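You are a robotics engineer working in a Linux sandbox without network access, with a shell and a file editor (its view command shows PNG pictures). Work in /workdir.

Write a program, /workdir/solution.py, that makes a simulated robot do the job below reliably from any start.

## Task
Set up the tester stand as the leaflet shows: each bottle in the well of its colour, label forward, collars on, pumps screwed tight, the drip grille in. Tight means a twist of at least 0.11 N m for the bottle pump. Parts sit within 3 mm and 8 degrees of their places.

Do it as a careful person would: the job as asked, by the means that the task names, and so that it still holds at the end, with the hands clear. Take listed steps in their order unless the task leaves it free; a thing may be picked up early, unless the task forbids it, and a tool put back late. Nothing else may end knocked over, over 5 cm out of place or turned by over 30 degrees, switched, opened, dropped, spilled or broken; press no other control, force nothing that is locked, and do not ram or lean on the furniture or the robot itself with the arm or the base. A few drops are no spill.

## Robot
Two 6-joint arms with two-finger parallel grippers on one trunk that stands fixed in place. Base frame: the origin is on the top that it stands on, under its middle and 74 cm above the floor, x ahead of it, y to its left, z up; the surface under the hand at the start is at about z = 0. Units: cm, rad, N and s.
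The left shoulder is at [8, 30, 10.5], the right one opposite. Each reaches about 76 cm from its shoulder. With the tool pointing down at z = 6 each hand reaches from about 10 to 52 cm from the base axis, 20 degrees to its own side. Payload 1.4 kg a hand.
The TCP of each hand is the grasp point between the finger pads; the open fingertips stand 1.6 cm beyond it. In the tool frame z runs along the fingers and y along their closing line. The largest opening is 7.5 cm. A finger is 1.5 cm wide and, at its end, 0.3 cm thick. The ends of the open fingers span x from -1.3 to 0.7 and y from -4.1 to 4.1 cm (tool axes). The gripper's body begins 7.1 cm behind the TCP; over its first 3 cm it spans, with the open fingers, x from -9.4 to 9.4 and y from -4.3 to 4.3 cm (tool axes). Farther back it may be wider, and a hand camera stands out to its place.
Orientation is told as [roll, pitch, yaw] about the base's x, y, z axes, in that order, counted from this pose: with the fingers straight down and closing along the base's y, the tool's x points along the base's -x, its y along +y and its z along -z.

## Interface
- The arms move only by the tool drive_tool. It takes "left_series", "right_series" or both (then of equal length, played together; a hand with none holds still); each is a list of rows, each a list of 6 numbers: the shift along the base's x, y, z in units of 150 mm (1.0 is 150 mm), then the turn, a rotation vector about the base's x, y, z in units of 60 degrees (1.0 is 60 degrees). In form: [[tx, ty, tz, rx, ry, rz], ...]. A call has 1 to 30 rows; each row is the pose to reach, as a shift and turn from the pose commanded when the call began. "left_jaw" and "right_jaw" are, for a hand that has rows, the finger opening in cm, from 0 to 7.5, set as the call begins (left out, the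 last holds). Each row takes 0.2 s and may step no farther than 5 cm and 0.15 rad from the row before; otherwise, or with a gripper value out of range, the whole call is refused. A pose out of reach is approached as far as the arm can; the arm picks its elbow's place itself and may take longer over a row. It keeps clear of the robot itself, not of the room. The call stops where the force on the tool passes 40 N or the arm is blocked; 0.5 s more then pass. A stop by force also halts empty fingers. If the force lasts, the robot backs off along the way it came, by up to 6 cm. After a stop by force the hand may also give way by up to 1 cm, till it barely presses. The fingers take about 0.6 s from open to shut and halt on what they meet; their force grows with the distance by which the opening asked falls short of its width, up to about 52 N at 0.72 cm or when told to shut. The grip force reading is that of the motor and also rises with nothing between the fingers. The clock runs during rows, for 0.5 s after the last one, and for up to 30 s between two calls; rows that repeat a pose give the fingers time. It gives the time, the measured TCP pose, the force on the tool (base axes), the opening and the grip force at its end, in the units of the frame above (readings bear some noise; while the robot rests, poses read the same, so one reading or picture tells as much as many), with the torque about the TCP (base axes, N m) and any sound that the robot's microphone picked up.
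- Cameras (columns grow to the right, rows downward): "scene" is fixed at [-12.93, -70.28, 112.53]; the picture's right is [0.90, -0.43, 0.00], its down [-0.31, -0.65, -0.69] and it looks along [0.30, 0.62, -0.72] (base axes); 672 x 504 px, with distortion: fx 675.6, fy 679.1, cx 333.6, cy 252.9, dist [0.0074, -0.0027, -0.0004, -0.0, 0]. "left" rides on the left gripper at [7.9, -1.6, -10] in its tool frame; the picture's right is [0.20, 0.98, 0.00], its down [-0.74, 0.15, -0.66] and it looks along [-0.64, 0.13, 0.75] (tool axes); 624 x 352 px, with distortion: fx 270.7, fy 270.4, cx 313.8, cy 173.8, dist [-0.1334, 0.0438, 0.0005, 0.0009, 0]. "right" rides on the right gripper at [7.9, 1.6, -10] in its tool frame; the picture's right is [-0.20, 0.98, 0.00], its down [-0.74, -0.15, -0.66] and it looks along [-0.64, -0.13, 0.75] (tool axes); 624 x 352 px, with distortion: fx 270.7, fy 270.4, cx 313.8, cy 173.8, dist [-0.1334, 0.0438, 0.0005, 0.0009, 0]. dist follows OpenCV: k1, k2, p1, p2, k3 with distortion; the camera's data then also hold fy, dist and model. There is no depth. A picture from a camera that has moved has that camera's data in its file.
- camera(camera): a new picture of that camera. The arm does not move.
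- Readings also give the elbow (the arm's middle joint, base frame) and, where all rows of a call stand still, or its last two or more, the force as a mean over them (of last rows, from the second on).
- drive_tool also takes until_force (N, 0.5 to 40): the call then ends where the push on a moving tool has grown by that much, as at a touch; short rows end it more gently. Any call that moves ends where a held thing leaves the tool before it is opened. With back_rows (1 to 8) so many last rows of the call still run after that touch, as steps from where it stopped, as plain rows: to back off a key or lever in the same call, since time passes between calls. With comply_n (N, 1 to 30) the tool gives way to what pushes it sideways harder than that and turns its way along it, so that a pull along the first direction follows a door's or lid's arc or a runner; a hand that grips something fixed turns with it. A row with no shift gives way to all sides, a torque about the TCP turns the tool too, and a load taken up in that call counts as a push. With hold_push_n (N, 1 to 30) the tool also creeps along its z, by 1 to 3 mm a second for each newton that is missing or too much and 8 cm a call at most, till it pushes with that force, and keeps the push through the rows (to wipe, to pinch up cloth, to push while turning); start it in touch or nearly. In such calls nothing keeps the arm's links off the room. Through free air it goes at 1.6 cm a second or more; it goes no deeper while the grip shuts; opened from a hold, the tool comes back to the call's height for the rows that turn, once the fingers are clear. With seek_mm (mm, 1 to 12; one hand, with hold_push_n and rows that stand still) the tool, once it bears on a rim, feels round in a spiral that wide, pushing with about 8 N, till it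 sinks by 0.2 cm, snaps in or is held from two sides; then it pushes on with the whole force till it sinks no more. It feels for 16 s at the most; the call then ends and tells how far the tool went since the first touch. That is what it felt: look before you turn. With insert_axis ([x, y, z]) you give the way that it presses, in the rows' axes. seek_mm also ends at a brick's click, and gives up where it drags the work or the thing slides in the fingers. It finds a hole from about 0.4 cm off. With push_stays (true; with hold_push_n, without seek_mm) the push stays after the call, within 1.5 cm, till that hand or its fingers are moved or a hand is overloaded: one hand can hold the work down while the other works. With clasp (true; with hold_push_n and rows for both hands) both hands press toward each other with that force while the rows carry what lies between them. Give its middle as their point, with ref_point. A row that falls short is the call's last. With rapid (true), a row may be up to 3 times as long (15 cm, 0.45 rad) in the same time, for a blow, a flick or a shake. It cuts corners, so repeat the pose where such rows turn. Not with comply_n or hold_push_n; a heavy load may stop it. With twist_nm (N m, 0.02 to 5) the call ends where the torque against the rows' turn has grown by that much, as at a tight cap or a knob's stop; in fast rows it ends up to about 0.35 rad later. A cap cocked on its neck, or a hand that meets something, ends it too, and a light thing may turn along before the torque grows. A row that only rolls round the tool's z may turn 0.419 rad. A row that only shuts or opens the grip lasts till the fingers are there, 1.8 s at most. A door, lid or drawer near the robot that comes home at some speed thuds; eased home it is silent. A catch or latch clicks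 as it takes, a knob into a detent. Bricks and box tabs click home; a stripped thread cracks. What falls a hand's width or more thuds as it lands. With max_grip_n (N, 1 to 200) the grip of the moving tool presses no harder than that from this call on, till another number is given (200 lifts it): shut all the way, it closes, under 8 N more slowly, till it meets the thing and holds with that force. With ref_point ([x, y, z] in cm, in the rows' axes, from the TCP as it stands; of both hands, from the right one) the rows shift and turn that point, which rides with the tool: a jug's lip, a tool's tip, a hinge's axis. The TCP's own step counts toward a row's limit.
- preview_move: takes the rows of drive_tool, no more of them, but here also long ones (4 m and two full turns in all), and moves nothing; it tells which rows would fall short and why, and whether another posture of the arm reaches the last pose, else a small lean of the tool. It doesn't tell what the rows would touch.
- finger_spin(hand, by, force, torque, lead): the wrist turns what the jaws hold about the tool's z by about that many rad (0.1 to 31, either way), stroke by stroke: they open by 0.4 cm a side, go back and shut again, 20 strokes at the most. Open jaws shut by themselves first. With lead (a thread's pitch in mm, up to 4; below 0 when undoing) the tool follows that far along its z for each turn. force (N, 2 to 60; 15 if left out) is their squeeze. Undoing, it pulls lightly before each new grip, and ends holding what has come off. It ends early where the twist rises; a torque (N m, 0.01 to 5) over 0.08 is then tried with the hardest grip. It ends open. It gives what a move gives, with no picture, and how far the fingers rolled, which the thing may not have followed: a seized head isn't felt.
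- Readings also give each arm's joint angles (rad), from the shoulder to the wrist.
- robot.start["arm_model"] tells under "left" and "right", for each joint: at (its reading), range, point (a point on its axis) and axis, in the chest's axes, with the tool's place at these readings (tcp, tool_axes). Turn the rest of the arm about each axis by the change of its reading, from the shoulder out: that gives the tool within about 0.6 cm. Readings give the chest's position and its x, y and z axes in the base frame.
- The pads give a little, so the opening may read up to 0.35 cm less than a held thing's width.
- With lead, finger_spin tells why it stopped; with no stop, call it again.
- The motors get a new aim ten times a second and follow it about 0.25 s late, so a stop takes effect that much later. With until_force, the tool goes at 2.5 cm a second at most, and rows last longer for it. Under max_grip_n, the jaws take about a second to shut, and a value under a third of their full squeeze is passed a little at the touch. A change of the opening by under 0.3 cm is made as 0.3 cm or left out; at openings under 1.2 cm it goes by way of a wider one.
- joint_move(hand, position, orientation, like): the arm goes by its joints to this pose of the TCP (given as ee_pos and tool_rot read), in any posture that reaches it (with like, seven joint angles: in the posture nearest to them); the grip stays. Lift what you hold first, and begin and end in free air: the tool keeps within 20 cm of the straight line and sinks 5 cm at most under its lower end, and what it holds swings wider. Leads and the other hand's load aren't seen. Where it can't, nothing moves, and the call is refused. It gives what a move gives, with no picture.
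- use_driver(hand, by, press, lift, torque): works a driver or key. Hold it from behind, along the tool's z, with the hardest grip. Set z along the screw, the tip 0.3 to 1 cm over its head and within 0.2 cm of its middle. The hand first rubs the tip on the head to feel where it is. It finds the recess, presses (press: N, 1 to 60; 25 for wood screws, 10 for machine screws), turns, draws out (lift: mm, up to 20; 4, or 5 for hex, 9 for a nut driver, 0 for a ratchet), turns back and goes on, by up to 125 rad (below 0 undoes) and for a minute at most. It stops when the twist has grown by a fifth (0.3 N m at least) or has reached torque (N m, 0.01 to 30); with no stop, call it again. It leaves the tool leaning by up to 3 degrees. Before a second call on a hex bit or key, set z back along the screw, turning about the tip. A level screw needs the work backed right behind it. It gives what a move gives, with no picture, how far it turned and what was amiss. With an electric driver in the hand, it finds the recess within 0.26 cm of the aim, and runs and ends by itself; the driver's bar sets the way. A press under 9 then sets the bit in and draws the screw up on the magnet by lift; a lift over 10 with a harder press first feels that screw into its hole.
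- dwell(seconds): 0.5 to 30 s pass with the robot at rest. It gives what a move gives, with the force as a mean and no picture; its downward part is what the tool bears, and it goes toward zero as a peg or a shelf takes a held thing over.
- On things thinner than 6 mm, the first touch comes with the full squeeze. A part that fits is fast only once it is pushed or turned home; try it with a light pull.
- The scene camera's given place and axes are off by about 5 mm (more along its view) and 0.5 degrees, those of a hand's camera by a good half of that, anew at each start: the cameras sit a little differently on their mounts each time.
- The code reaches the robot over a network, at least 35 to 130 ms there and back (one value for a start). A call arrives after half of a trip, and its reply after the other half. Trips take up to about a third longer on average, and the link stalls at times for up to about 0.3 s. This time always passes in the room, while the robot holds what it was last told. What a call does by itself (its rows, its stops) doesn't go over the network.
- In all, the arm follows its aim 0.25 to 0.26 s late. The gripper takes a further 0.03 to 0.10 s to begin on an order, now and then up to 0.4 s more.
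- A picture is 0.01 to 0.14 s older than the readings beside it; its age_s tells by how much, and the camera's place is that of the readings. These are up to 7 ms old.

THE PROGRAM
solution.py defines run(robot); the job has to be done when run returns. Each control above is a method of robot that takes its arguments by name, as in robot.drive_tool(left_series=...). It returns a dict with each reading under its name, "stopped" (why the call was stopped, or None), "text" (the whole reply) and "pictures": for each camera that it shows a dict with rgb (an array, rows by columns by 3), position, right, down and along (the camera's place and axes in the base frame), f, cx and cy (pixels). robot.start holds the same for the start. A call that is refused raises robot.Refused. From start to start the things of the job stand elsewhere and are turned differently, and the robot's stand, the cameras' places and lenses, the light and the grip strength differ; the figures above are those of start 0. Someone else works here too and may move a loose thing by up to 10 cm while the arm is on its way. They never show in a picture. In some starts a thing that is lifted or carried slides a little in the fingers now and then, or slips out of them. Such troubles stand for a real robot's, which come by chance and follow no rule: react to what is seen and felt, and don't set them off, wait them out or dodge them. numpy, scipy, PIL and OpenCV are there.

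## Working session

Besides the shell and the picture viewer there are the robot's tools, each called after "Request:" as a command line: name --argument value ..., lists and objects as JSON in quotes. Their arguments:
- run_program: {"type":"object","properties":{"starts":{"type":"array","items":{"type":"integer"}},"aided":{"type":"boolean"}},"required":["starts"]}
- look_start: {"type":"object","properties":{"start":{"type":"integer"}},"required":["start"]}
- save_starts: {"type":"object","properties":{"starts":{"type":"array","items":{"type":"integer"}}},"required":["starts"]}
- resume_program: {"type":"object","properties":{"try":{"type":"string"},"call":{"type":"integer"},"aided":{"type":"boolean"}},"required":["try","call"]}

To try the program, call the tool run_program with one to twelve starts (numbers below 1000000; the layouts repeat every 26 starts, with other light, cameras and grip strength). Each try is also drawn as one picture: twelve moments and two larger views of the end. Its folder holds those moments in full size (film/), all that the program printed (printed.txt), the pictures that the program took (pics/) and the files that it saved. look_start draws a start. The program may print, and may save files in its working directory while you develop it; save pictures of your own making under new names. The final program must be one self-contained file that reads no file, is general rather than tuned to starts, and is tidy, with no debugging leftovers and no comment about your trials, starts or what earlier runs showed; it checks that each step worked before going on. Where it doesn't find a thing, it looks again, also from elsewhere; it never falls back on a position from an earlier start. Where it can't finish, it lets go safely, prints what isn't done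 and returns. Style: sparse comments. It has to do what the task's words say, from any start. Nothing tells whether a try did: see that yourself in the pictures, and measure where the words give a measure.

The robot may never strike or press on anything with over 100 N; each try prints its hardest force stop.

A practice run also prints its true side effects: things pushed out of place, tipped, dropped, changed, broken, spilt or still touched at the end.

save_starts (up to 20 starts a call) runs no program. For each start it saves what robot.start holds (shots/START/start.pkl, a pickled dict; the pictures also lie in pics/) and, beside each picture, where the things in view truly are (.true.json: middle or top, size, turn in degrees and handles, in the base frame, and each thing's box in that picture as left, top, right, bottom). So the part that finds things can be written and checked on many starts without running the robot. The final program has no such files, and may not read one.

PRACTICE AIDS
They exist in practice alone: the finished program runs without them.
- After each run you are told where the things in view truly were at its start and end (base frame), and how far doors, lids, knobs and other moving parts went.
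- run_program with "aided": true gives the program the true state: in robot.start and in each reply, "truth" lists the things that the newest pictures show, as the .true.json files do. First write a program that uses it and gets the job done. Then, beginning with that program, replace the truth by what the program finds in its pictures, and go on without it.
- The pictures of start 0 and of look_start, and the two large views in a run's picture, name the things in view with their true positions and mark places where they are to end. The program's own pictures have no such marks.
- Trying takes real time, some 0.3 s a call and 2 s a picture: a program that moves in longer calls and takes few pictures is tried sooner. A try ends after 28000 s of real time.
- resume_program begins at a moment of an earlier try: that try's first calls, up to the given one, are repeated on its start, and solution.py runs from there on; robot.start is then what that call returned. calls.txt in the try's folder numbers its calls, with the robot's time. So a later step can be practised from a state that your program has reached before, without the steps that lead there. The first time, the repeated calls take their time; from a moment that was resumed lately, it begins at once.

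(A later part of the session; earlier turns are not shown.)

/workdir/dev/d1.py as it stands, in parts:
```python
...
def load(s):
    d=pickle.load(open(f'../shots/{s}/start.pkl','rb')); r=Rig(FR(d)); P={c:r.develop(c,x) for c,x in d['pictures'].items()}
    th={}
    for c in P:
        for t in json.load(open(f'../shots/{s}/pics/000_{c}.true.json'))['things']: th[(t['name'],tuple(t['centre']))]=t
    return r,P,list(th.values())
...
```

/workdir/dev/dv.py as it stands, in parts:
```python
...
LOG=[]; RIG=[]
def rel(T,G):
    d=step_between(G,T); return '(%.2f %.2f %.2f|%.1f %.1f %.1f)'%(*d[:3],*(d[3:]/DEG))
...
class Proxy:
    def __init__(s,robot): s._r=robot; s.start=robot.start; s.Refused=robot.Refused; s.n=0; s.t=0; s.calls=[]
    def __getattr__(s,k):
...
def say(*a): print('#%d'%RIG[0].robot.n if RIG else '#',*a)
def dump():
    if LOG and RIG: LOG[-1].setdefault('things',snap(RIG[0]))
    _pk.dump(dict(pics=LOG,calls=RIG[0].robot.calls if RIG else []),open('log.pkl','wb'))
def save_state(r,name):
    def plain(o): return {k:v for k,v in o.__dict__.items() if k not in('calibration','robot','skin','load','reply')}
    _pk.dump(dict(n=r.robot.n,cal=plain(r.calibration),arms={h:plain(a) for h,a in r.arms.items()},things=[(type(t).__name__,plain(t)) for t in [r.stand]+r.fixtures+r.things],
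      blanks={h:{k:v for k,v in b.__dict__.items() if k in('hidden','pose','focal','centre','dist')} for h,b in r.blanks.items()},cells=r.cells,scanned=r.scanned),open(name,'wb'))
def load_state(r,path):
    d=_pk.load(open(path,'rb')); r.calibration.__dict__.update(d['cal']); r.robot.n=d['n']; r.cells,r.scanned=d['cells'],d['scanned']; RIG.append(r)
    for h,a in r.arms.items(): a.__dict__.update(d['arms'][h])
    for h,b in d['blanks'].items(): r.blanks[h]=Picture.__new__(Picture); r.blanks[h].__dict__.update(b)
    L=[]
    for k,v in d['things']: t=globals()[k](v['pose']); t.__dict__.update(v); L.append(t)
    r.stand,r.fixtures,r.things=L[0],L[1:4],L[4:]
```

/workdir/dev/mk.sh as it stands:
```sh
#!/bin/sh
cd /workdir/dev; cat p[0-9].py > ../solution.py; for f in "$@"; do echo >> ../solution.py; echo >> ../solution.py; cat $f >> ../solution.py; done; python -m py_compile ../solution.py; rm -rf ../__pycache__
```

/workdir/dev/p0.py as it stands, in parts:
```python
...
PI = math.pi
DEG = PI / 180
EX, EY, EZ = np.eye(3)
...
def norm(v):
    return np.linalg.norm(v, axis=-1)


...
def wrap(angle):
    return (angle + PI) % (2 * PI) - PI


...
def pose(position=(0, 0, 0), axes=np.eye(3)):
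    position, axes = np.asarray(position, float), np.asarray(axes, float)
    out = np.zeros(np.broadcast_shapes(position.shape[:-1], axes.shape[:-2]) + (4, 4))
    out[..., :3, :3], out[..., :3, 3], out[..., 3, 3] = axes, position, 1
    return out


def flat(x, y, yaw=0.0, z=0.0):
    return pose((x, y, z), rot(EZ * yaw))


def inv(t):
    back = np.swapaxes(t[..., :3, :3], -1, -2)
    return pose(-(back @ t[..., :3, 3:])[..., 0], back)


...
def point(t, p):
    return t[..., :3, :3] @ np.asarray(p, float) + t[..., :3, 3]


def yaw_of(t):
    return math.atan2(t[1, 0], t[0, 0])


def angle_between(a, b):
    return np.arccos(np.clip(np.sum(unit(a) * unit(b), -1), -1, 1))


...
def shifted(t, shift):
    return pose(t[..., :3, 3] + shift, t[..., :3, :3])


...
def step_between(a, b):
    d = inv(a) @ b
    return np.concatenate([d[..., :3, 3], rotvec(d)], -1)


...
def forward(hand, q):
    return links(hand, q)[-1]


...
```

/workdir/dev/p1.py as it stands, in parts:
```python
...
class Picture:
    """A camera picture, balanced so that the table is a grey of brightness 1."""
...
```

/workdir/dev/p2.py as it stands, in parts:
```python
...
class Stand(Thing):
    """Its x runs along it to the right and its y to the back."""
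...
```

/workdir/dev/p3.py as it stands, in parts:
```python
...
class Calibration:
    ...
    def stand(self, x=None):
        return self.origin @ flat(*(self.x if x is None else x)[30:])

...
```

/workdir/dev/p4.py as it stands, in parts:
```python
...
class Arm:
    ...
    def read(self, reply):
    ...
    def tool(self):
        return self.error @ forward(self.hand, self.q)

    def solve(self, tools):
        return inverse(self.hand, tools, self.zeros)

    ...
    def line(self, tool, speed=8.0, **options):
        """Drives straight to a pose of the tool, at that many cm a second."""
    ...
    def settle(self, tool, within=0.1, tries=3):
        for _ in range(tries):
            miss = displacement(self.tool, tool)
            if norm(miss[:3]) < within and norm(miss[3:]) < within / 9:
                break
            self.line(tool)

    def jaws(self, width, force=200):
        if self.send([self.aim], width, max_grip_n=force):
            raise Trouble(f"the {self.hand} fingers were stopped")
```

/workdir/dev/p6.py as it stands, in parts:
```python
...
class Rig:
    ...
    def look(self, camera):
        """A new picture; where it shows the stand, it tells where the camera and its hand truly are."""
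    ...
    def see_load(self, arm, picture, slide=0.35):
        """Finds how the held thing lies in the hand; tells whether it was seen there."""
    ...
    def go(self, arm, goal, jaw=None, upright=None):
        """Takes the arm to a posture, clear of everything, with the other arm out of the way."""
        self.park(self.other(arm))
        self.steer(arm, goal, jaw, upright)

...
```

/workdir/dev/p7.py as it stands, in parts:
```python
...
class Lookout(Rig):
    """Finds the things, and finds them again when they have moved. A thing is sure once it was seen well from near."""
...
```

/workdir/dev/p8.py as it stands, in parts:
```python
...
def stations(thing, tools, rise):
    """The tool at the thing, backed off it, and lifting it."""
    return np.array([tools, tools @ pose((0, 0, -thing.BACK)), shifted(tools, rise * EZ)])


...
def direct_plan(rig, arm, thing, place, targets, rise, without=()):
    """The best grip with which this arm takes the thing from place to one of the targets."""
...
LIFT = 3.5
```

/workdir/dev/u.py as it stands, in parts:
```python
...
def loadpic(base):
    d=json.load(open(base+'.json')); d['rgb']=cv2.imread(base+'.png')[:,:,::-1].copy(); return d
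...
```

```bash
cd /workdir/dev && cat e1.py lib.py v.py u.py mont.py
```

```text
import pickle,time
from_truth={}
def find_stand(pic):
    xs=np.arange(-5,75,.5); ys=np.arange(-65,65,.5)
    uv=pic.project(grid(xs,ys,[3.2])).reshape(len(xs),len(ys),2)
    pu=sample(pic.mask('purple'),uv); tg=sample(pic.mask('tag'),uv); best=(-1,)
    k=grid(np.arange(-19,19.1,.5),np.arange(-19,19.1,.5))
    for yaw in np.arange(-170,-10,3)*DEG:
        l=k@rot(EZ*yaw)[:2,:2]; ins=(abs(l[:,0])<16.6)&(abs(l[:,1])<6.3); out=(abs(l[:,0])<18)&(abs(l[:,1])<7.8)&~ins
        tag=(abs((l[:,0]+16.6)%8.3-4.15)<2.3)&ins&(abs(l[:,1]+.4)<.5)
        s=cv2.filter2D(pu,-1,(ins*1.-out*.5).reshape(77,77),borderType=0)+cv2.filter2D(tg,-1,(tag*4.).reshape(77,77),borderType=0)
        i,j=np.unravel_index(s.argmax(),s.shape)
        if s[i,j]>best[0]: best=(s[i,j],flat(xs[i],ys[j],yaw))
    return best[1]
np.set_printoptions(precision=3,suppress=True,linewidth=170)
def rel(T,G):
    d=step_between(G,T); return 'pos %s rot %s'%(d[:3].round(2),(d[3:]/DEG).round(1))
def refit(r,t,pic,spread):
    f=Fit(t.draw,t.pose,[pic],spread,(14,8,5,3,2),covers=r.covers(t)); print('  refit',t,'q %.2f n %.0f'%(f.quality,f.support),rel(f.pose,t.pose)); 
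    if f.quality>.3: t.pose=f.pose
def pick(r,t,plan):
    a=plan.arm; sp=[1,1,.3,.02,.02,.2] if not isinstance(t,Pump) else [1,1,.3,.2,.2,.2]
    st=lambda: stations(t,t.pose@plan.grip,LIFT)
    r.go(a,a.solve(st()[1])[0],plan.opening); refit(r,t,r.look(a.hand),sp)
    a.line(st()[0]@pose((0,0,-1.8))); refit(r,t,r.look(a.hand),sp)
    a.line(st()[0],5); print('  arrive',rel(a.tool,st()[0])); a.settle(st()[0],.15,2); print('  settle',rel(a.tool,st()[0]))
    a.jaws(0,t.SQUEEZE); print('  width',a.width,a.reply[a.hand+'_grip_force'],rel(a.tool,st()[0]))
    a.load,a.grip=t,inv(a.tool)@t.pose
    a.line(shifted(a.tool,LIFT*EZ)); print('  load',r.see_load(a,r.look(a.hand)),rel(inv(a.grip),plan.grip),'sag',a.sag)
def align(r,a,target,h,n=4,tol=.08):
    t=a.load
    for k in range(n):
        g=a.grip; pic=r.look(a.hand); ok=r.see_load(a,pic,.15); goal=shifted(target(pic),h*EZ); d=step_between(goal,t.pose)
        print('  align',ok,rel(t.pose,goal),'| grip',rel(a.grip,g),'| err',rel(a.tool,forward(a.hand,a.q)))
        if norm(d[:2])<tol and abs(d[2])<.25 and norm(d[3:])<.012 or k==n-1: break
        a.line(goal@inv(a.grip))
    return target(None)
def put(r,plan,target,rise,push=.3):
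    a=plan.arm;t=a.load
    r.go(a,a.solve(shifted(target(None),rise*EZ)@inv(a.grip))[0])
    T=align(r,a,target,rise,1); a.line(shifted(T,(t.ENTRY+.45)*EZ)@inv(a.grip)); T=align(r,a,target,t.ENTRY+.45)
    if isinstance(t,Pump):
        a.line(shifted(T,1.2*EZ)@inv(a.grip),4); T=align(r,a,target,1.2,3)
    a.line(shifted(T,-push*EZ)@inv(a.grip),3,free=False); print('  down',rel(a.tool@a.grip,T),a.reply[a.hand+'_contact_force'])
    r.see_load(a,r.look(a.hand),.15); print('  seen',rel(t.pose,T))
    a.jaws(plan.opening); a.load=None; print('  open',rel(a.tool@a.grip,T))
    a.line(a.tool@pose((0,0,-t.BACK))); t.seated=True; refit(r,t,r.look(a.hand),[.3,.3,.5,.05,.05,.05]); print('  FINAL',t,rel(t.pose,T),'in stand',rel(t.pose,r.stand.pose),a.reply['time'])
def save_state(r,name):
    rb=r.robot; r.robot=None
    for a in r.arms.values(): a.robot=None; a.reply={k:v for k,v in a.reply.items() if k!='pictures'}
    def plain(o):
        return {k:v for k,v in o.__dict__.items() if k not in('calibration','robot','skin','load')}
    pickle.dump(dict(cal=plain(r.calibration),arms={h:plain(a) for h,a in r.arms.items()},things=[(type(t).__name__,plain(t)) for t in [r.stand]+r.fixtures+r.things]),open(name,'wb'))
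    r.robot=rb
    for a in r.arms.values(): a.robot=rb
def run(robot):
    r=Rig(robot); P={c:r.develop(c,d) for c,d in robot.start['pictures'].items()}
    for h in HANDS: print(r.calibration.see_fingers(h,[P[h]]))
    r.calibration.origin=find_stand(P['scene']); r.stand=Stand(r.calibration.stand()); r.stand.colours=COLOURS
    r.look('scene'); S=r.stand.pose
    for t in robot.start['truth']['things'] if isinstance(robot.start['truth'],dict) else robot.start['truth']:
        n,c,y=t['name'],t['centre'],t['yaw']*DEG
        if 'tester bottle' in n: r.things.append(Bottle(flat(c[0],c[1],y),n.split()[0]))
        if 'collar' in n: r.things.append(Collar(flat(c[0],c[1],y)))
        if 'grille' in n: r.things.append(Grille(flat(c[0],c[1],y)))
        if 'leaflet' in n: r.fixtures.append(Leaflet(flat(c[0],c[1],y)))
        if 'pump' in n: r.things.append(Pump(flat(c[0],c[1],y,1.6))); r.things[-1].c=np.array(c)
    r.fixtures.append(Rack(S@flat(RACK,-1.5)))
    a=r.arms[HAND]; b=r.other(a); sg=1 if HAND=='left' else -1
    b.glide([b.solve(hinge(2,-sg*.5,BASES[b.hand]*(1,1,0))@pose((24,0,20),leaning([0],[.25])[0]))[0]])
    first=True
    for x,y,z,turn in((0,-8,17,0),(-7,-10,18,.7),(7,-10,18,-.7),(0,-12,16,.2)):
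        T=pose(point(S,(x,y,z)),leaning([turn+yaw_of(S)+PI/2],[.2])[0]); q,m=a.solve(T)
        if m<.05: continue
        a.glide([q]); pic=r.look(HAND); print('cal',len(r.calibration.sightings),a.zeros,rel(a.tool,forward(a.hand,a.q)))
    for p in r.things:
        if isinstance(p,Pump):
            pic=P['scene']; pic.pose=r.calibration.camera('scene',pic.q); best=None
            for az in np.arange(0,360,15)*DEG:
                for sp in(-1,1):
                    zz=np.array([np.cos(az),np.sin(az),-.05]); T=pose(p.c+1.5*zz,axes_from(zz,sp*np.cross(zz,EZ)-.1*EZ)); T[:3,3]-=.7*T[:3,0]*[1,1,0]
                    f=Fit(p.draw,T,[pic],[1,1,.2,.1,.1,.3],(5,3,2))
                    if best is None or f.support>best.support: best=f
            p.pose=best.pose; p.q=best.quality
    def do(kind,targets,rise,pred=lambda t:True,target=None):
        t0=time.time(); plans=[(direct_plan(r,a,t,t.pose,targets(t),rise),t) for t in r.things if isinstance(t,kind) and not t.seated and pred(t)]
        plans=[p for p in plans if p[0]]
        if not plans: print('no plan',kind); return
        plan,t=min(plans,key=lambda p:p[0].cost); print(t,'cost %.2f'%plan.cost,'lean %.0f'%(angle_between(plan.grip[:3,2],-EZ)/DEG),plan.opening,'%.1fs'%(time.time()-t0))
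        pick(r,t,plan); base=inv(r.stand.pose)@plan.target
        def tg(pic):
            if target is None: return r.stand.pose@base
            if pic is not None: refit(r,target[0],pic,[.1,.1,.05,.02,.02,.02])
            return pose(point(target[0].pose,target[1]*EZ),plan.target[:3,:3])
        put(r,plan,tg,rise); return t
    do(Grille,lambda t:np.array([r.stand.pose@flat(*Stand.TROUGH[:2],y,Stand.TROUGH[2]) for y in(0,PI)]),2.2)
    B=do(Bottle,lambda t:(r.stand.pose@pose(Stand.WELLS[COLOURS.index(t.colour)]))[None],4)
    ring=lambda z:np.array([flat(*point(B.pose,z*EZ)[:2],y,B.pose[2,3]+z) for y in np.arange(24)*PI/12])
    do(Collar,lambda t:ring(9.0),4,target=(B,9.0)); save_state(r,'s_collar.pkl'); print('T',a.reply['time'])
    do(Pump,lambda t:ring(11.0),9,lambda t:t.q>.35,target=(B,11.0)); save_state(r,'s_pump.pkl'); robot.camera(camera='scene')
HAND='right';RACK=39.5
from u import *
import glob,time
for _f in sorted(glob.glob('/workdir/dev/p[0-9].py')): exec(compile(open(_f).read(),_f,'exec'))
def rd(o,h): return pose(o[h+'_ee_pos'],Rotation.from_euler('xyz',o[h+'_tool_rot']).as_matrix()@TOOL_DOWN)
def overlay(pic,draw,T,im=None,k=1,box=(0,0),col=(255,0,0)):
    e=Edges(pic,inv(pic.pose)@T); draw(e)
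    for _,P,_,_ in e.parts:
        for p in e.pixels(P): cv2.circle(im,(int(round((p[0]-box[0])*k)),int(round((p[1]-box[1])*k))),1 if k>2.5 else 0,col,-1)
    return im
def crop(pic,P,r,k,items=(),gain=1.3,flip=True):
    c=pic.project([P])[0].round().astype(int); box=(c[0]-r,c[1]-r,c[0]+r,c[1]+r); im=zoom(pic.raw,box,k,0,gain)
    for d,T in items: overlay(pic,d,T,im,k,box)
    return im[::-1,::-1].copy() if flip and pic.raw.shape[0]==352 else im
def tile(L,n): return vcat([hcat(L[i:i+n]) for i in range(0,len(L),n)])
def unpack(d):
    p=Picture.__new__(Picture); p.__dict__.update(d); p.masks={}; return p
def shapefit(make,p0,insts,spread,steps=None,iters=4):
    """insts: list of [T, pics]"""
    K=list(p0); x=np.array([p0[k] for k in K],float)
    for it in range(iters):
        H=np.eye(len(K))/.3**2; g=np.zeros(len(K)); Q=[]
        for I in insts:
            draw=make(dict(zip(K,x))); f=Fit(draw,I[0],I[1],spread,(4,3,2,2) if it else (8,5,3,2)); I[0]=f.pose; Q.append(f.quality)
            Hn=np.zeros((len(K)+6,)*2); gn=np.zeros(len(K)+6)
            for pic in I[1]:
                def pts(xx,T):
                    e=Edges(pic,inv(pic.pose)@T); make(dict(zip(K,xx)))(e); return e
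                e=pts(x,I[0]); F=e.search(3)
                if not F: continue
                P,N,U,w=F; uv=e.pixels(P); r=np.sum((uv-U)*N,1); J=[]
                for k in range(len(K)):
                    e2=pts(x+.02*np.eye(len(K))[k],I[0]); P2=np.concatenate([a[1] for a in e2.parts]); N2=np.concatenate([a[2] for a in e2.parts]); u2=e2.pixels(P2)
                    j=(norm(P[:,None]-P2)+(N@N2.T<.9)*9).argmin(1); J.append(np.clip(np.sum((u2[j]-uv)*unit(N+N2[j]),1)/.02,-30,30)*(norm(P-P2[j])<.3))
                for k in range(6): J.append(np.sum((pic.project(carry(displaced(I[0],1e-3*np.eye(6)[k]),P))-uv)*N,1)/1e-3)
                J=np.array(J).T; W=w/(1+(r/.8)**2); Hn+=J.T@(J*W[:,None]); gn+=J.T@(W*r)
            n=len(K); Hn[n:,n:]+=np.diag(np.array(spread,float)**-2); A=Hn[:n,n:]@np.linalg.inv(Hn[n:,n:]); H+=Hn[:n,:n]-A@Hn[n:,:n]; g+=gn[:n]-A@gn[n:]
        x=x-np.linalg.solve(H,g)
    print({k:round(float(v),3) for k,v in zip(K,x)},'sd',np.sqrt(np.diag(np.linalg.inv(H))),'q',np.round(Q,2))
    return dict(zip(K,x))
def near_pics(P,c,n,h):
    L=[p for p in P if p.camera==h and p.shows(p.project(c+grid([-2,2],[-2,2],[0]))).all()]
    return sorted(L,key=lambda p:norm(p.pose[:3,3]-c))[:n]
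from lib import *
import sys
def runlog(run):
    d=glob.glob('/workdir/runs/%s'%run)[0]; return d,pickle.load(open(d+'/log.pkl','rb'))
def getpic(d,l):
    f=glob.glob(d+'/pics/%03d_%s.png'%(l['n'],l['cam'])) or sorted(glob.glob(d+'/pics/*_*.png'))[[x['n'] for x in l['all']].index(l['n'])+3:]
    p=Picture(loadpic(f[0][:-4]),l['cam']); p.pose=l['pose']; p.tool=l['tool']; p.q=l['q']; p.width=l['width']; p.hidden=np.unpackbits(l['hidden']).reshape(p.hidden.shape).astype(np.float32); return p
def things(l):
    L=[]
    for k,c,T,sure,seated,m in l['things']:
        t=globals()[k](T,c); t.sure,t.seated,t.merit=sure,seated,m; L.append(t)
    return L
def show(d,l,k=1.0):
    p=getpic(d,l); im=(255*np.clip(p.rgb*.62,0,1)**.8).astype(np.uint8); im[p.hidden>.5,2]+=25; im=cv2.resize(im,None,fx=k,fy=k,interpolation=cv2.INTER_CUBIC)
    for t in things(l):
        if hasattr(t,'draw') and (p.project(t.centre)>-300).all():
            try: overlay(p,t.draw,t.pose,im,k,(-.5+.5/k,)*2,(255,0,0) if t.sure else (0,255,255))
            except Exception as e: pass
    if p.camera!='scene': im=im[::-1,::-1].copy()
    cv2.putText(im,'%d %s'%(l['n'],'S' if l['stand'] else ''),(3,14),0,.5,(255,255,0)); return im
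if __name__=='__main__':
    d,L=runlog(sys.argv[1]); k=float(sys.argv[2]); N=[int(x) for x in sys.argv[3:]]
    for l in L['pics']: l['all']=L['pics']
    save(tile([show(d,min(L['pics'],key=lambda l:abs(l['n']-n)),k) for n in N],max(1,int(2.6/k))))
import json, numpy as np, cv2, pickle
from scipy.spatial.transform import Rotation as Ro
np.set_printoptions(precision=3,suppress=True,linewidth=170)
def loadpic(base):
    d=json.load(open(base+'.json')); d['rgb']=cv2.imread(base+'.png')[:,:,::-1].copy(); return d
def camT(d):
    R=np.array([d['right'],d['down'],d['along']],float).T; U,_,V=np.linalg.svd(R)
    T=np.eye(4);T[:3,:3]=U@V;T[:3,3]=d['position'];return T
def proj(d,P,T=None):
    T=camT(d) if T is None else T
    c=(np.asarray(P,float)-T[:3,3])@T[:3,:3]; x=c[...,0]/c[...,2];y=c[...,1]/c[...,2]
    k1,k2,p1,p2,k3=d['dist']; r=x*x+y*y; g=1+k1*r+k2*r*r
    return np.stack([d['f']*(x*g+2*p1*x*y+p2*(r+2*x*x))+d['cx'],d['fy']*(y*g+p1*(r+2*y*y)+2*p2*x*y)+d['cy']],-1)
def ray(d,uv,T=None):
    T=camT(d) if T is None else T
    K=np.array([[d['f'],0,d['cx']],[0,d['fy'],d['cy']],[0,0,1]])
    n=cv2.undistortPointsIter(np.array(uv,float).reshape(-1,1,2),K,np.array(d['dist'],float),None,None,(3,50,1e-9)).reshape(-1,2)
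    v=np.c_[n,np.ones(len(n))]@T[:3,:3].T; return v/np.linalg.norm(v,axis=1)[:,None]
def onz(d,uv,z,T=None):
    T=camT(d) if T is None else T
    v=ray(d,uv,T); return T[:3,3]+v*((z-T[2,3])/v[:,2])[:,None]
def zoom(rgb,box,k,grid=10,gain=1.0):
    x0,y0,x1,y1=box
    M=np.array([[k,0,-k*x0],[0,k,-k*y0]],float)
    im=cv2.warpAffine(rgb,M,(int((x1-x0)*k),int((y1-y0)*k)),flags=cv2.INTER_CUBIC)
    im=(255*(im/255.)**(1/gain)).astype(np.uint8)
    if grid:
        for x in range(-(-x0//grid)*grid,x1,grid):
            cv2.line(im,(int((x-x0)*k),0),(int((x-x0)*k),6),(255,0,0)); cv2.putText(im,str(x),(int((x-x0)*k)-10,16),0,.35,(255,0,0))
        for y in range(-(-y0//grid)*grid,y1,grid):
            cv2.line(im,(0,int((y-y0)*k)),(6,int((y-y0)*k)),(255,0,0)); cv2.putText(im,str(y),(8,int((y-y0)*k)+4),0,.35,(255,0,0))
    return im
def save(im,f='/tmp/a.png'): cv2.imwrite(f,np.ascontiguousarray(im[:,:,::-1]))
def vcat(L):
    w=max(i.shape[1] for i in L); return np.vstack([np.pad(i,((0,0),(0,w-i.shape[1]),(0,0))) for i in L])
def hcat(L):
    h=max(i.shape[0] for i in L); return np.hstack([np.pad(i,((0,h-i.shape[0]),(0,0),(0,0))) for i in L])
import sys,glob
from PIL import Image, ImageDraw
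def mont(fs,out,cols=3,scale=1.0,flip=True):
    ims=[]
    for f in fs:
        im=Image.open(f).convert('RGB')
        if flip and im.size==(624,352): im=im.rotate(180)
        if scale!=1: im=im.resize((int(im.width*scale),int(im.height*scale)),Image.LANCZOS)
        ImageDraw.Draw(im).text((3,3),f.split('/')[-1][:-4],fill='red'); ims.append(im)
    w=max(i.width for i in ims);h=max(i.height for i in ims)
    W=Image.new('RGB',(w*min(cols,len(ims)),h*((len(ims)+cols-1)//cols)))
    for k,i in enumerate(ims): W.paste(i,((k%cols)*w,(k//cols)*h))
    W.save(out)
if __name__=='__main__':
    mont(sys.argv[3:],'/tmp/m.png',int(sys.argv[1]),float(sys.argv[2]))
```

View /workdir/start0/pics/000_scene.png

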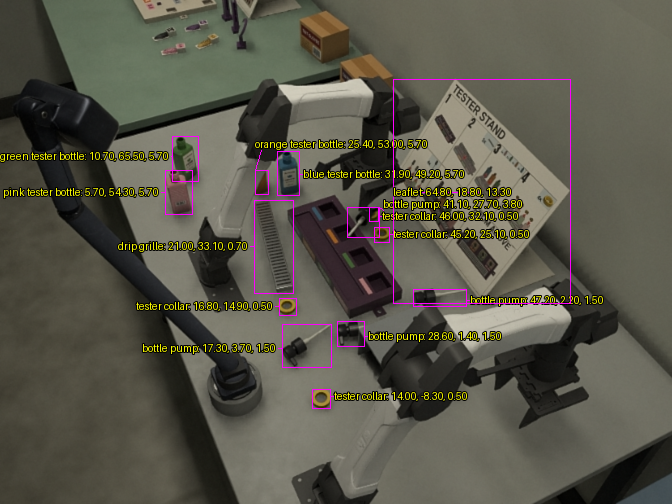

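```bash
cd /workdir && ls runs runs/007_start4 runs/007_start4/pics | head -90; cat runs/007_start4/printed.txt | tail -20; cat runs/007_start4/calls.txt | cut -c1-150 | tail -8; ls shots | head -40; cat shots/4/pics/*scene.true.json | head -c 2500
```

```text
runs:
003_start4
004_start4
005_start1
005_start17
005_start2
005_start24
006_start4
007_start16
007_start4

runs/007_start4:
calls.txt
film
film.png
log.pkl
pics
printed.txt
s0.pkl
solution.py

runs/007_start4/pics:
000_left.json
000_left.png
000_right.json
000_right.png
000_scene.json
000_scene.png
004_scene.json
004_scene.png
005_left.json
005_left.png
006_right.json
006_right.png
007_scene.json
007_scene.png
009_right.json
009_right.png
012_right.json
012_right.png
013_scene.json
013_scene.png
016_right.json
016_right.png
018_right.json
018_right.png
023_left.json
023_left.png
026_left.json
026_left.png
027_scene.json
027_scene.png
029_left.json
029_left.png
033_left.json
033_left.png
036_left.json
036_left.png
040_right.json
040_right.png
043_right.json
043_right.png
046_right.json
046_right.png
#26 bearings 58.9 [('left', 4), ('right', 4)] missing 5
#35 search True 86.8 16 cpu 20 []
Traceback (most recent call last):
  File "solution.py", line 1767, in run
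    dump()
    ~~~~^^
  File "solution.py", line 1747, in dump
    _pk.dump(dict(pics=LOG,calls=RIG[0].robot.calls if RIG else []),open('log.pkl','wb'))
    ~~~~~~~~^^^^^^^^^^^^^^^^^^^^^^^^^^^^^^^^^^^^^^^^^^^^^^^^^^^^^^^^^^^^^^^^^^^^^^^^^^^^^
AttributeError: Can't get local object 'Proxy.__getattr__.<locals>.g'
28 63.3 s camera
29 70.2 s drive_tool
30 73.8 s drive_tool
31 74.0 s camera
32 80.7 s drive_tool
33 80.8 s camera
34 86.8 s drive_tool
35 86.9 s camera
0
1
10
11
12
13
14
15
16
17
18
19
2
20
21
22
23
24
25
3
4
5
6
7
8
9
{"time_s": 0.0, "things": [{"name": "blue tester bottle", "centre": [41.4, 3.0, 5.7], "size": [4.6, 3.6, 11.4], "yaw": -67.0, "tilt": 0, "foot_top_z": [0.0, 11.4], "box": [192, 234, 224, 271]}, {"name": "tester collar", "centre": [43.7, -6.6, 0.5], "size": [3.6, 3.4, 1.0], "yaw": -39.0, "tilt": 0, "foot_top_z": [0.0, 1.0], "box": [240, 230, 256, 246]}, {"name": "orange tester bottle", "centre": [32.9, 16.9, 5.7], "size": [4.6, 3.6, 11.4], "yaw": -69.0, "tilt": 0, "foot_top_z": [0.0, 11.4], "box": [138, 290, 174, 325]}, {"name": "tester collar", "centre": [24.5, -9.8, 0.5], "size": [3.6, 3.4, 1.0], "yaw": 146.0, "tilt": 0, "foot_top_z": [0.0, 1.0], "box": [279, 296, 296, 313]}, {"name": "green tester bottle", "centre": [42.1, 14.8, 5.7], "size": [4.6, 3.6, 11.4], "yaw": 31.0, "tilt": 0, "foot_top_z": [0.0, 11.4], "box": [138, 250, 173, 285]}, {"name": "tester collar", "centre": [16.1, -17.1, 0.5], "size": [3.6, 3.4, 1.0], "yaw": 4.0, "tilt": 0, "foot_top_z": [0.0, 1.0], "box": [324, 318, 340, 335]}, {"name": "pink tester bottle", "centre": [46.1, -14.1, 5.7], "size": [4.6, 3.6, 11.4], "yaw": 100.0, "tilt": 0, "foot_top_z": [0.0, 11.4], "box": [259, 192, 286, 228]}, {"name": "tester collar", "centre": [42.9, -66.2, 0.5], "size": [3.6, 3.4, 1.0], "yaw":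 141.0, "tilt": 0, "foot_top_z": [0.0, 1.0], "box": [466, 155, 479, 163]}, {"name": "drip grille", "centre": [15.1, 5.0, 0.7], "size": [28.0, 3.6, 1.4], "yaw": -105.0, "tilt": 0, "foot_top_z": [0.0, 1.4], "box": [169, 351, 304, 385]}, {"name": "bottle pump", "centre": [18.9, -56.5, 1.5], "size": [3.1, 4.6, 11.4], "yaw": -106.0, "tilt": 93, "foot_top_z": [-0.9, 3.8], "box": [473, 232, 504, 279]}, {"name": "bottle pump", "centre": [20.4, -63.9, 1.5], "size": [3.1, 4.6, 11.4], "yaw": 147.0, "tilt": 93, "foot_top_z": [-0.9, 3.8], "box": [485, 228, 536, 247]}, {"name": "bottle pump", "centre": [18.5, -38.4, 1.5], "size": [3.1, 4.6, 11.4], "yaw": -46.0, "tilt": 93, "foot_top_z": [-0.9, 3.8], "box": [416, 279, 441, 297]}, {"name": "bottle pump", "centre": [20.5, -48.8, 1.5], "size": [3.1, 4.6, 11.4], "yaw": -103.0, "tilt": 93, "foot_top_z": [-0.9, 3.8], "box": [440, 237, 472, 285]}, {"name": "leaflet", "centre": [64.2, -35.6, 13.3], "size": [42.0, 19.3, 26.5], "yaw": -90.0, "tilt": 0, "foot_top_z": [0.0, 26.5], "box": [228, 16, 419, 190]}, {"name": "sealed cotton pads carton", "centre": [68.0, 27.0, 4.5], "size": [13.0, 10.0, 9.0], "yaw": -89.0, "tilt": 0, "foot_top_z": [0.0, 9.0], "box": [39, 157, 118, 227]}, {"name"
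```

```bash
cd /workdir/dev && sed -i 's/s.n=0; s.t=0; s.calls=\[\]/s.n=0; s.t=0; s.calls=[]; s.truth=None/' dv.py && python - <<'E'
import re
s=open('v.py').read()
s=s.replace("""f=glob.glob(d+'/pics/%03d_%s.png'%(l['n'],l['cam'])) or sorted(glob.glob(d+'/pics/*_*.png'))[[x['n'] for x in l['all']].index(l['n'])+3:]
    p=Picture(loadpic(f[0][:-4]),l['cam'])""","""F=sorted((f for f in glob.glob(d+'/pics/*_*.png')),key=lambda f:int(f.split('/')[-1].split('_')[0])); f=F[len(F)-l['total']+l['k']:]
    p=Picture(loadpic(f[0][:-4]),l['cam'])""")
s=s.replace("for l in L['pics']: l['all']=L['pics']\n    ","")
s=s.replace("""return d,pickle.load(open(d+'/log.pkl','rb'))""","""L=pickle.load(open(d+'/log.pkl','rb')); cams=[c[0] for c in L['calls'] if c[1]=='camera']
    for l in L['pics']: l['k']=cams.index(l['n']); l['total']=len(cams)
    return d,L""")
open('v.py','w').write(s)
E
cat > tr.py <<'E'
from lib import *
def truth(start):
    D={}
    for f in sorted(glob.glob('/workdir/shots/%d/pics/*.true.json'%(start%26))):
        for t in json.load(open(f))['things']: D[(t['name'],tuple(t['centre']))]=t
    return list(D.values())
KN={'Bottle':'tester bottle','Collar':'collar','Pump':'pump','Grille':'grille','Stand':'stand','Leaflet':'leaflet','Rack':'rack'}
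def compare(things,start):
    T=truth(start)
    for k,c,P,sure in things:
        C=[t for t in T if KN.get(k,'zz') in t['name']]
        if not C: continue
        t=min(C,key=lambda t:norm(np.array(t['centre'][:2])-P[:2,3]))
        if k=='Pump': ctr=point(P,(.73,0,-1.45)); print(k,sure,(ctr-t['centre']).round(1),'tilt %.0f/%d'%(angle_between(P[:3,2],EZ)/DEG,t['tilt']))
        else: print(k,c,sure,(P[:2,3]-t['centre'][:2]).round(2),'z %.2f'%(P[2,3]-t['foot_top_z'][0]),'yaw %.1f'%(wrap(yaw_of(P)-t['yaw']*DEG)/DEG) if k!='Collar' else '')
if __name__=='__main__':
    import sys
    d=pickle.load(open(glob.glob('/workdir/runs/%s/s0.pkl'%sys.argv[1])[0],'rb'))
    compare([(k,v['colour'],v['pose'],v['sure']) for k,v in d['things']],int(sys.argv[2]))
E
python tr.py 007_start4 4; python tr.py 007_start16 16
```

```text
Leaflet None True [-0.84 -0.58] z 0.00 yaw -0.8
Pump True [-0.9  0.  -0.2] tilt 92/93
Bottle pink True [-0.34 -0.32] z -0.20 yaw -2.9
Collar None True [-0.4  -0.07] z 0.46 
Collar None True [-0.58 -0.09] z 0.27 
Collar None True [-0.58 -0.3 ] z 0.27 
Grille None True [-0.21  0.24] z 0.40 yaw 178.1
Bottle green True [-0.14 -0.81] z -0.36 yaw -0.3
Pump True [-1.2 -0.7  0.3] tilt 93/93
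Pump True [-1.3 -0.5  0.8] tilt 95/93
Pump True [-1.4 -0.8  0.3] tilt 94/93
Bottle blue True [-0.09 -0.04] z -0.01 yaw 3.7
Bottle orange True [0.11 0.25] z 0.18 yaw -1.7
Collar None True [-0.97 -0.69] z 0.76 
Leaflet None True [0.1  0.34] z 0.00 yaw 0.5
Collar None True [-0.21  0.68] z 0.38 
Collar None True [-0.29  0.37] z 0.26 
Pump True [-0.4  0.3 -0.2] tilt 93/93
Pump True [-0.2  0.1  0. ] tilt 93/93
Collar None True [-0.16  0.3 ] z 0.36 
Collar None True [-0.19  0.73] z 0.21 
Pump True [-0.1  0.8 -0.2] tilt 93/94
Pump True [-0.2  0.1 -0.1] tilt 95/93
Bottle pink True [-0.07  1.02] z -0.01 yaw -1.3
Grille None True [-0.41  1.02] z 0.09 yaw 0.6
Bottle green True [0.26 0.85] z -0.10 yaw 1.1
Bottle blue False [-0.09  1.39] z -0.08 yaw 0.1
Bottle orange False [0.23 0.58] z -0.55 yaw 176.8
```

```bash
cd /workdir/dev && cat > e3.py <<'E'
def refit(r,t,pic,slack=1.5):
    f=r.refit(t,pic,slack)
    if f is None: say('  refit none'); return
    say('  refit',t,'q %.2f sh %.2f'%(f.quality,f.share),rel(f.pose,t.pose))
    if f.quality>.3: t.pose,t.spread=f.pose,f.covariance
def pick(r,t,plan):
    a=plan.arm
    st=lambda: stations(t,t.pose@plan.grip,LIFT)
    r.go(a,a.solve(st()[1])[0],plan.opening); refit(r,t,r.look(a.hand),2.5)
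    a.line(st()[0]@pose((0,0,-1.8))); refit(r,t,r.look(a.hand))
    a.line(st()[0],5); e=rel(a.tool,st()[0]); a.settle(st()[0],.15,2); say('  arrive',e,'settle',rel(a.tool,st()[0]))
    a.jaws(0,t.SQUEEZE); say('  width',a.width,a.reply[a.hand+'_grip_force'],rel(a.tool,st()[0]))
    a.load,a.grip=t,inv(a.tool)@t.pose
    a.line(shifted(a.tool,LIFT*EZ)); say('  load',r.see_load(a,r.look(a.hand)),rel(inv(a.grip),plan.grip),'sag',a.sag)
def align(r,a,target,h,n=4,tol=.08):
    t=a.load
    for k in range(n):
        g=a.grip; pic=r.look(a.hand); ok=r.see_load(a,pic,.15); goal=shifted(target(pic),h*EZ); d=step_between(goal,t.pose)
        say('  align',ok,LOG[-1]['stand'],rel(t.pose,goal),'grip',rel(a.grip,g),'err',rel(a.tool,forward(a.hand,a.q)))
        if norm(d[:2])<tol and abs(d[2])<.25 and norm(d[3:])<.012 or k==n-1: break
        a.line(goal@inv(a.grip))
    return target(None)
def put(r,plan,target,rise,push=.3):
    a=plan.arm;t=a.load
    r.go(a,a.solve(shifted(target(None),rise*EZ)@inv(a.grip))[0])
    T=align(r,a,target,rise,1); a.line(shifted(T,(t.ENTRY+.45)*EZ)@inv(a.grip)); T=align(r,a,target,t.ENTRY+.45)
    if isinstance(t,Pump):
        a.line(shifted(T,1.2*EZ)@inv(a.grip),4); T=align(r,a,target,1.2,3)
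    a.line(shifted(T,-push*EZ)@inv(a.grip),3,free=False); say('  down',rel(a.tool@a.grip,T),a.reply[a.hand+'_contact_force'])
    r.see_load(a,r.look(a.hand),.15); say('  seen',rel(t.pose,T))
    a.jaws(plan.opening); a.load=None; say('  open',rel(a.tool@a.grip,T))
    a.line(a.tool@pose((0,0,-t.BACK))); t.seated=True; refit(r,t,r.look(a.hand)); say('  FINAL',t,rel(t.pose,T),'in stand',rel(t.pose,r.stand.pose),a.reply['time'])
def do(r,kind,targets,rise,pred=lambda t:True,target=None):
    t0=_time.time(); plans=[(direct_plan(r,a,t,t.pose,targets(t),rise),t) for a in r.arms.values() for t in r.things if isinstance(t,kind) and not t.seated and pred(t)]
    plans=[p for p in plans if p[0]]
    if not plans: say('no plan',kind); return
    plan,t=min(plans,key=lambda p:p[0].cost); say(t,plan.arm.hand,'cost %.2f'%plan.cost,'lean %.0f'%(angle_between(plan.grip[:3,2],-EZ)/DEG),plan.opening,'%.1fs'%(_time.time()-t0))
    base=inv(r.stand.pose)@plan.target; pick(r,t,plan)
    def tg(pic):
        if target is None: return r.stand.pose@base
        if pic is not None: refit(r,target[0],pic,.3)
        return pose(point(target[0].pose,target[1]*EZ),plan.target[:3,:3])
    put(r,plan,tg,rise); return t
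def run(robot):
    r=Lookout(Proxy(robot)); load_state(r,'/workdir/runs/007_start4/s0.pkl')
    try:
        B=do(r,Bottle,lambda t:(r.stand.pose@pose(Stand.WELLS[r.stand.colours.index(t.colour)]))[None],4); save_state(r,'s1.pkl')
        ring=lambda z:np.array([flat(*point(B.pose,z*EZ)[:2],y,B.pose[2,3]+z) for y in np.arange(24)*PI/12])
        do(r,Collar,lambda t:ring(9.0),4,target=(B,9.0)); save_state(r,'s2.pkl')
        do(r,Pump,lambda t:ring(11.0),9,target=(B,11.0)); save_state(r,'s3.pkl')
    except Exception: print(_tb.format_exc()[-900:])
    dump()
E
./mk.sh dv.py e3.py
```

```text
(no output)
```

Request:
resume_program --try "007_start4" --call 35

```text
start 4: the program ran to its end; ended at 182 s after 79 calls; force stops 0; side effects: none; picture: runs/008_start4/film.png
truly, at the start (base frame, cm): blue tester bottle middle [41.4, 3.0, 5.7], turned -67.0 degrees; tester collar middle [43.7, -6.6, 0.5], turned -39.0 degrees; orange tester bottle middle [32.9, 16.9, 5.7], turned -69.0 degrees; tester collar middle [24.5, -9.8, 0.5], turned 146.0 degrees; green tester bottle middle [42.1, 14.8, 5.7], turned 31.0 degrees; tester collar middle [16.1, -17.1, 0.5], turned 4.0 degrees; pink tester bottle middle [46.1, -14.1, 5.7], turned 100.0 degrees; tester collar middle [42.9, -66.2, 0.5], turned 141.0 degrees; drip grille middle [15.1, 5.0, 0.7], turned -105.0 degrees; bottle pump middle [18.9, -56.5, 1.5], turned -106.0 degrees; bottle pump middle [20.4, -63.9, 1.5], turned 147.0 degrees; bottle pump middle [18.5, -38.4, 1.5], turned -46.0 degrees; bottle pump middle [20.5, -48.8, 1.5], turned -103.0 degrees; leaflet middle [64.2, -35.6, 13.3], turned -90.0 degrees; sealed cotton pads carton middle [68.0, 27.0, 4.5], turned -89.0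 degrees; sealed tint gloves carton middle [68.0, 55.0, 4.5], turned -82.0 degrees
truly, at the end (base frame, cm): blue tester bottle middle [36.5, -14.7, 6.5], turned -91.0 degrees; tester collar middle [43.7, -6.6, 0.5], turned -39.0 degrees; orange tester bottle middle [32.9, 16.9, 5.7], turned -69.0 degrees; tester collar middle [32.3, 4.0, 0.5], turned -12.0 degrees; green tester bottle middle [42.1, 14.8, 5.7], turned 31.0 degrees; tester collar middle [16.1, -17.1, 0.5], turned 4.0 degrees; pink tester bottle middle [46.1, -14.1, 5.7], turned 100.0 degrees; tester collar middle [42.9, -66.2, 0.5], turned 141.0 degrees; drip grille middle [15.1, 5.0, 0.7], turned -105.0 degrees; bottle pump middle [36.4, -14.0, 9.9], turned -172.0 degrees; bottle pump middle [20.4, -63.9, 1.5], turned 147.0 degrees; bottle pump middle [20.5, -48.8, 1.5], turned -103.0 degrees; small mirror middle [45.5, 67.8, 4.7], turned -110.0 degrees; leaflet middle [64.2, -35.6, 13.3], turned -90.0 degrees; grooved post middle [47.0, 78.0, 5.2], turned -98.0 degrees
ign True False (-0.04 -0.01 0.17|-0.3 -0.2 0.3) grip (-0.02 0.01 0.01|0.1 -0.0 0.0) err (-0.00 -0.00 -0.00|-0.0 0.0 -0.0)
#77   down (0.45 -0.37 1.75|-2.3 -2.4 -0.9) [-2.1, -2.0, 11.6]
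#78   seen (0.25 -0.21 2.13|-3.5 19.0 -1.2)
#79   open (0.30 -0.46 2.27|-3.6 18.6 -1.3)
#81   refit collar q 0.47 sh 1.00 (-0.19 0.04 -0.11|0.5 1.0 -0.8)
#81   FINAL collar (0.04 -0.17 2.09|-3.2 20.0 -2.1) in stand (-12.66 2.91 11.71|-29.0 -0.9 161.3) 139.6
#81 pump right cost 0.89 lean 64 5.4399999999999995 0.3s
#84   refit pump q 0.73 sh 0.86 (-0.48 -0.17 0.36|0.8 -1.0 0.1)
#86   refit pump q 0.73 sh 0.84 (0.02 0.12 -0.25|0.1 0.7 -0.4)
#89   arrive (0.10 0.19 -0.31|-0.7 -0.0 -0.4) settle (0.00 -0.01 -0.06|0.1 -0.1 -0.0)
#90   width 3.06 26.8 (0.05 -0.08 0.02|0.2 0.0 -0.1)
#92   load True (-0.21 0.14 -0.02|9.7 2.0 0.3) sag [-0.024 -0.021  0.048 -0.067  0.064  0.006]
#95   refit none
#95   align True False (-0.19 0.03 -0.48|-5.1 2.7 -4.8) grip (-0.01 0.02 -0.00|0.2 2.1 -3.5) err (0.00 -0.00 -0.00|0.0 0.0 0.0)
#97   refit none
#97   align True False (0.60 0.06 0.23|-2.9 -3.5 -4.5) grip (0.11 -0.06 0.00|-1.4 -2.1 -5.5) err (-0.00 0.00 0.00|0.0 0.0 -0.0)
#99   refit none
#99   align True False (0.24 0.12 0.17|1.3 -1.5 -1.5) grip (0.06 -0.02 0.04|1.4 -0.5 -1.8) err (-0.00 -0.00 -0.00|0.0 -0.0 0.0)
#101   refit none
#101   align True False (0.02 0.47 -0.15|-0.9 0.2 15.4) grip (0.01 0.13 -0.05|-1.1 0.3 15.8) err (-0.00 -0.00 -0.00|0.0 0.0 0.0)
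#103   refit none
#103   align True False (-0.20 0.11 0.06|1.1 2.4 -16.2) grip (-0.10 -0.06 0.02|0.8 0.6 -15.8) err (0.00 0.00 0.00|0.0 0.0 0.0)
#105   refit blue bottle q 0.54 sh 0.54 (0.24 0.20 0.14|-0.3 0.2 -0.6)
#105   align True False (0.22 0.26 -0.03|0.0 0.8 2.7) grip (-0.13 0.02 -0.01|-0.0 2.3 2.8) err (0.00 0.00 -0.00|0.0 0.0 -0.0)
#107   refit blue bottle q 0.56 sh 0.56 (-0.11 -0.02 0.05|-0.0 -0.0 0.1)
#107   align True False (-0.14 0.16 -0.24|0.5 0.1 0.1) grip (-0.02 -0.01 0.01|0.1 0.2 0.6) err (0.00 0.00 -0.00|-0.0 -0.0 -0.0)
#109   refit blue bottle q 0.51 sh 0.52 (-0.03 -0.01 0.05|-0.1 -0.0 0.0)
#109   align True False (-0.10 0.18 -0.00|0.1 0.2 -1.1) grip (-0.00 0.01 -0.00|-0.1 0.1 -0.4) err (0.00 0.00 -0.00|0.0 0.0 0.0)
#110   down (0.01 -0.39 0.32|-1.3 0.4 0.3) [0.6, 0.3, 2.4]
#111   seen (0.04 -0.20 0.34|-0.8 0.3 -1.5)
#112   open (0.08 -0.22 0.05|-0.4 0.1 -1.1)
#114   refit pump q 0.55 sh 0.93 (-0.28 0.57 -0.77|0.2 0.3 -0.9)
#114   FINAL pump (-0.23 0.36 -0.43|-0.5 0.6 -2.4) in stand (-12.16 2.80 11.43|0.6 0.9 -151.7) 181.4
```

```bash
cd /workdir && head -42 runs/008_start4/printed.txt
```

```text
#35 blue bottle right cost 0.99 lean 27 7.0 0.3s
#37   refit blue bottle q 0.73 sh 1.00 (0.11 -0.03 0.09|0.6 0.3 -2.4)
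#39   refit blue bottle q 0.55 sh 1.00 (0.12 0.06 -0.20|0.8 -0.4 -1.1)
#40   arrive (0.10 -0.04 -0.08|0.1 0.2 0.3) settle (0.10 -0.04 -0.08|0.1 0.2 0.3)
#41   width 4.57 28.1 (-0.01 0.03 0.03|-0.1 -0.1 0.4)
#43   load True (-1.81 -0.04 -0.31|-0.8 20.2 1.3) sag [-0.002  0.009 -0.009  0.003  0.003 -0.001]
#45   align True True (0.20 -0.03 -1.84|-0.2 -0.8 0.1) grip (0.02 0.11 -1.40|0.4 0.1 0.1) err (0.06 -0.01 0.05|0.5 -0.1 -0.4)
#47   align True True (-0.06 0.06 0.05|-0.4 0.1 -0.3) grip (0.02 -0.07 -0.01|-0.4 -0.1 -0.5) err (0.04 -0.01 0.07|0.3 -0.1 -0.2)
#49   align True True (0.23 0.14 -0.38|-0.2 -0.5 -0.1) grip (0.01 0.06 -0.02|0.2 -0.1 -0.3) err (0.01 -0.13 0.07|0.2 0.1 0.1)
#51   align True True (0.12 -0.08 -0.39|-0.7 -0.4 -0.6) grip (0.00 -0.04 0.00|-0.2 -0.0 -0.1) err (-0.04 -0.16 0.11|0.4 -0.1 0.0)
#53   align True True (0.00 -0.16 -0.32|-0.8 -0.1 -0.0) grip (0.02 -0.01 0.00|-0.0 -0.1 -0.3) err (0.01 -0.17 0.07|0.3 -0.0 0.1)
#54   down (0.30 0.31 -0.23|0.7 -0.6 -0.1) [2.1, 0.3, -0.8]
#55   seen (0.10 0.12 -0.14|-0.0 -0.1 -1.2)
#56   open (0.05 0.19 -0.02|0.3 0.1 -1.2)
#58   refit blue bottle q 0.74 sh 1.00 (-0.03 -0.06 -0.14|0.2 0.1 0.1)
#58   FINAL blue bottle (0.07 0.06 -0.27|0.2 -0.0 -1.0) in stand (-12.23 2.82 0.63|0.2 -0.0 -1.0) 113.4
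#58 collar right cost 0.96 lean 30 5.9 0.5s
#60   refit collar q 0.69 sh 1.00 (-0.42 -0.07 -0.29|-0.5 0.3 -0.1)
#62   refit collar q 0.54 sh 1.00 (0.25 -0.10 -0.08|0.4 0.1 -0.2)
#65   arrive (-0.02 0.15 -0.06|-0.1 -0.0 -0.1) settle (0.09 0.04 0.03|-0.0 0.1 -0.1)
#66   width 3.38 19.8 (0.21 -0.08 0.01|0.1 0.1 -0.2)
#68   load True (-0.02 -0.00 0.21|0.2 0.2 -0.5) sag [-0.    -0.003 -0.004  0.004 -0.005  0.002]
#70   refit blue bottle q 0.71 sh 0.77 (-0.18 -0.06 -0.01|-0.3 0.1 -0.9)
#70   align True False (-0.31 0.05 -0.00|-0.3 0.1 -0.1) grip (0.03 -0.01 -0.02|0.0 0.1 -0.0) err (-0.00 -0.00 -0.00|0.0 -0.0 0.0)
#72   refit blue bottle q 0.57 sh 0.50 (-0.17 -0.06 -0.00|-0.1 -0.1 -0.7)
#72   align True False (-0.33 0.15 0.13|0.2 0.1 0.1) grip (-0.01 0.00 0.00|0.1 -0.1 -0.0) err (-0.00 -0.00 -0.00|0.0 0.0 0.0)
#74   refit blue bottle q 0.62 sh 0.51 (-0.04 -0.01 0.00|0.0 -0.0 -0.2)
#74   align True False (-0.16 -0.18 0.14|-0.4 0.0 -0.7) grip (-0.00 0.01 0.00|0.0 0.1 -0.0) err (-0.00 0.00 -0.00|-0.0 0.0 -0.0)
#76   refit blue bottle q 0.60 sh 0.51 (-0.03 0.00 0.01|0.0 -0.0 -0.1)
#76   align True False (-0.04 -0.01 0.17|-0.3 -0.2 0.3) grip (-0.02 0.01 0.01|0.1 -0.0 0.0) err (-0.00 -0.00 -0.00|-0.0 0.0 -0.0)
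#77   down (0.45 -0.37 1.75|-2.3 -2.4 -0.9) [-2.1, -2.0, 11.6]
#78   seen (0.25 -0.21 2.13|-3.5 19.0 -1.2)
#79   open (0.30 -0.46 2.27|-3.6 18.6 -1.3)
#81   refit collar q 0.47 sh 1.00 (-0.19 0.04 -0.11|0.5 1.0 -0.8)
#81   FINAL collar (0.04 -0.17 2.09|-3.2 20.0 -2.1) in stand (-12.66 2.91 11.71|-29.0 -0.9 161.3) 139.6
#81 pump right cost 0.89 lean 64 5.4399999999999995 0.3s
#84   refit pump q 0.73 sh 0.86 (-0.48 -0.17 0.36|0.8 -1.0 0.1)
#86   refit pump q 0.73 sh 0.84 (0.02 0.12 -0.25|0.1 0.7 -0.4)
#89   arrive (0.10 0.19 -0.31|-0.7 -0.0 -0.4) settle (0.00 -0.01 -0.06|0.1 -0.1 -0.0)
#90   width 3.06 26.8 (0.05 -0.08 0.02|0.2 0.0 -0.1)
#92   load True (-0.21 0.14 -0.02|9.7 2.0 0.3) sag [-0.024 -0.021  0.048 -0.067  0.064  0.006]
#95   refit none
```

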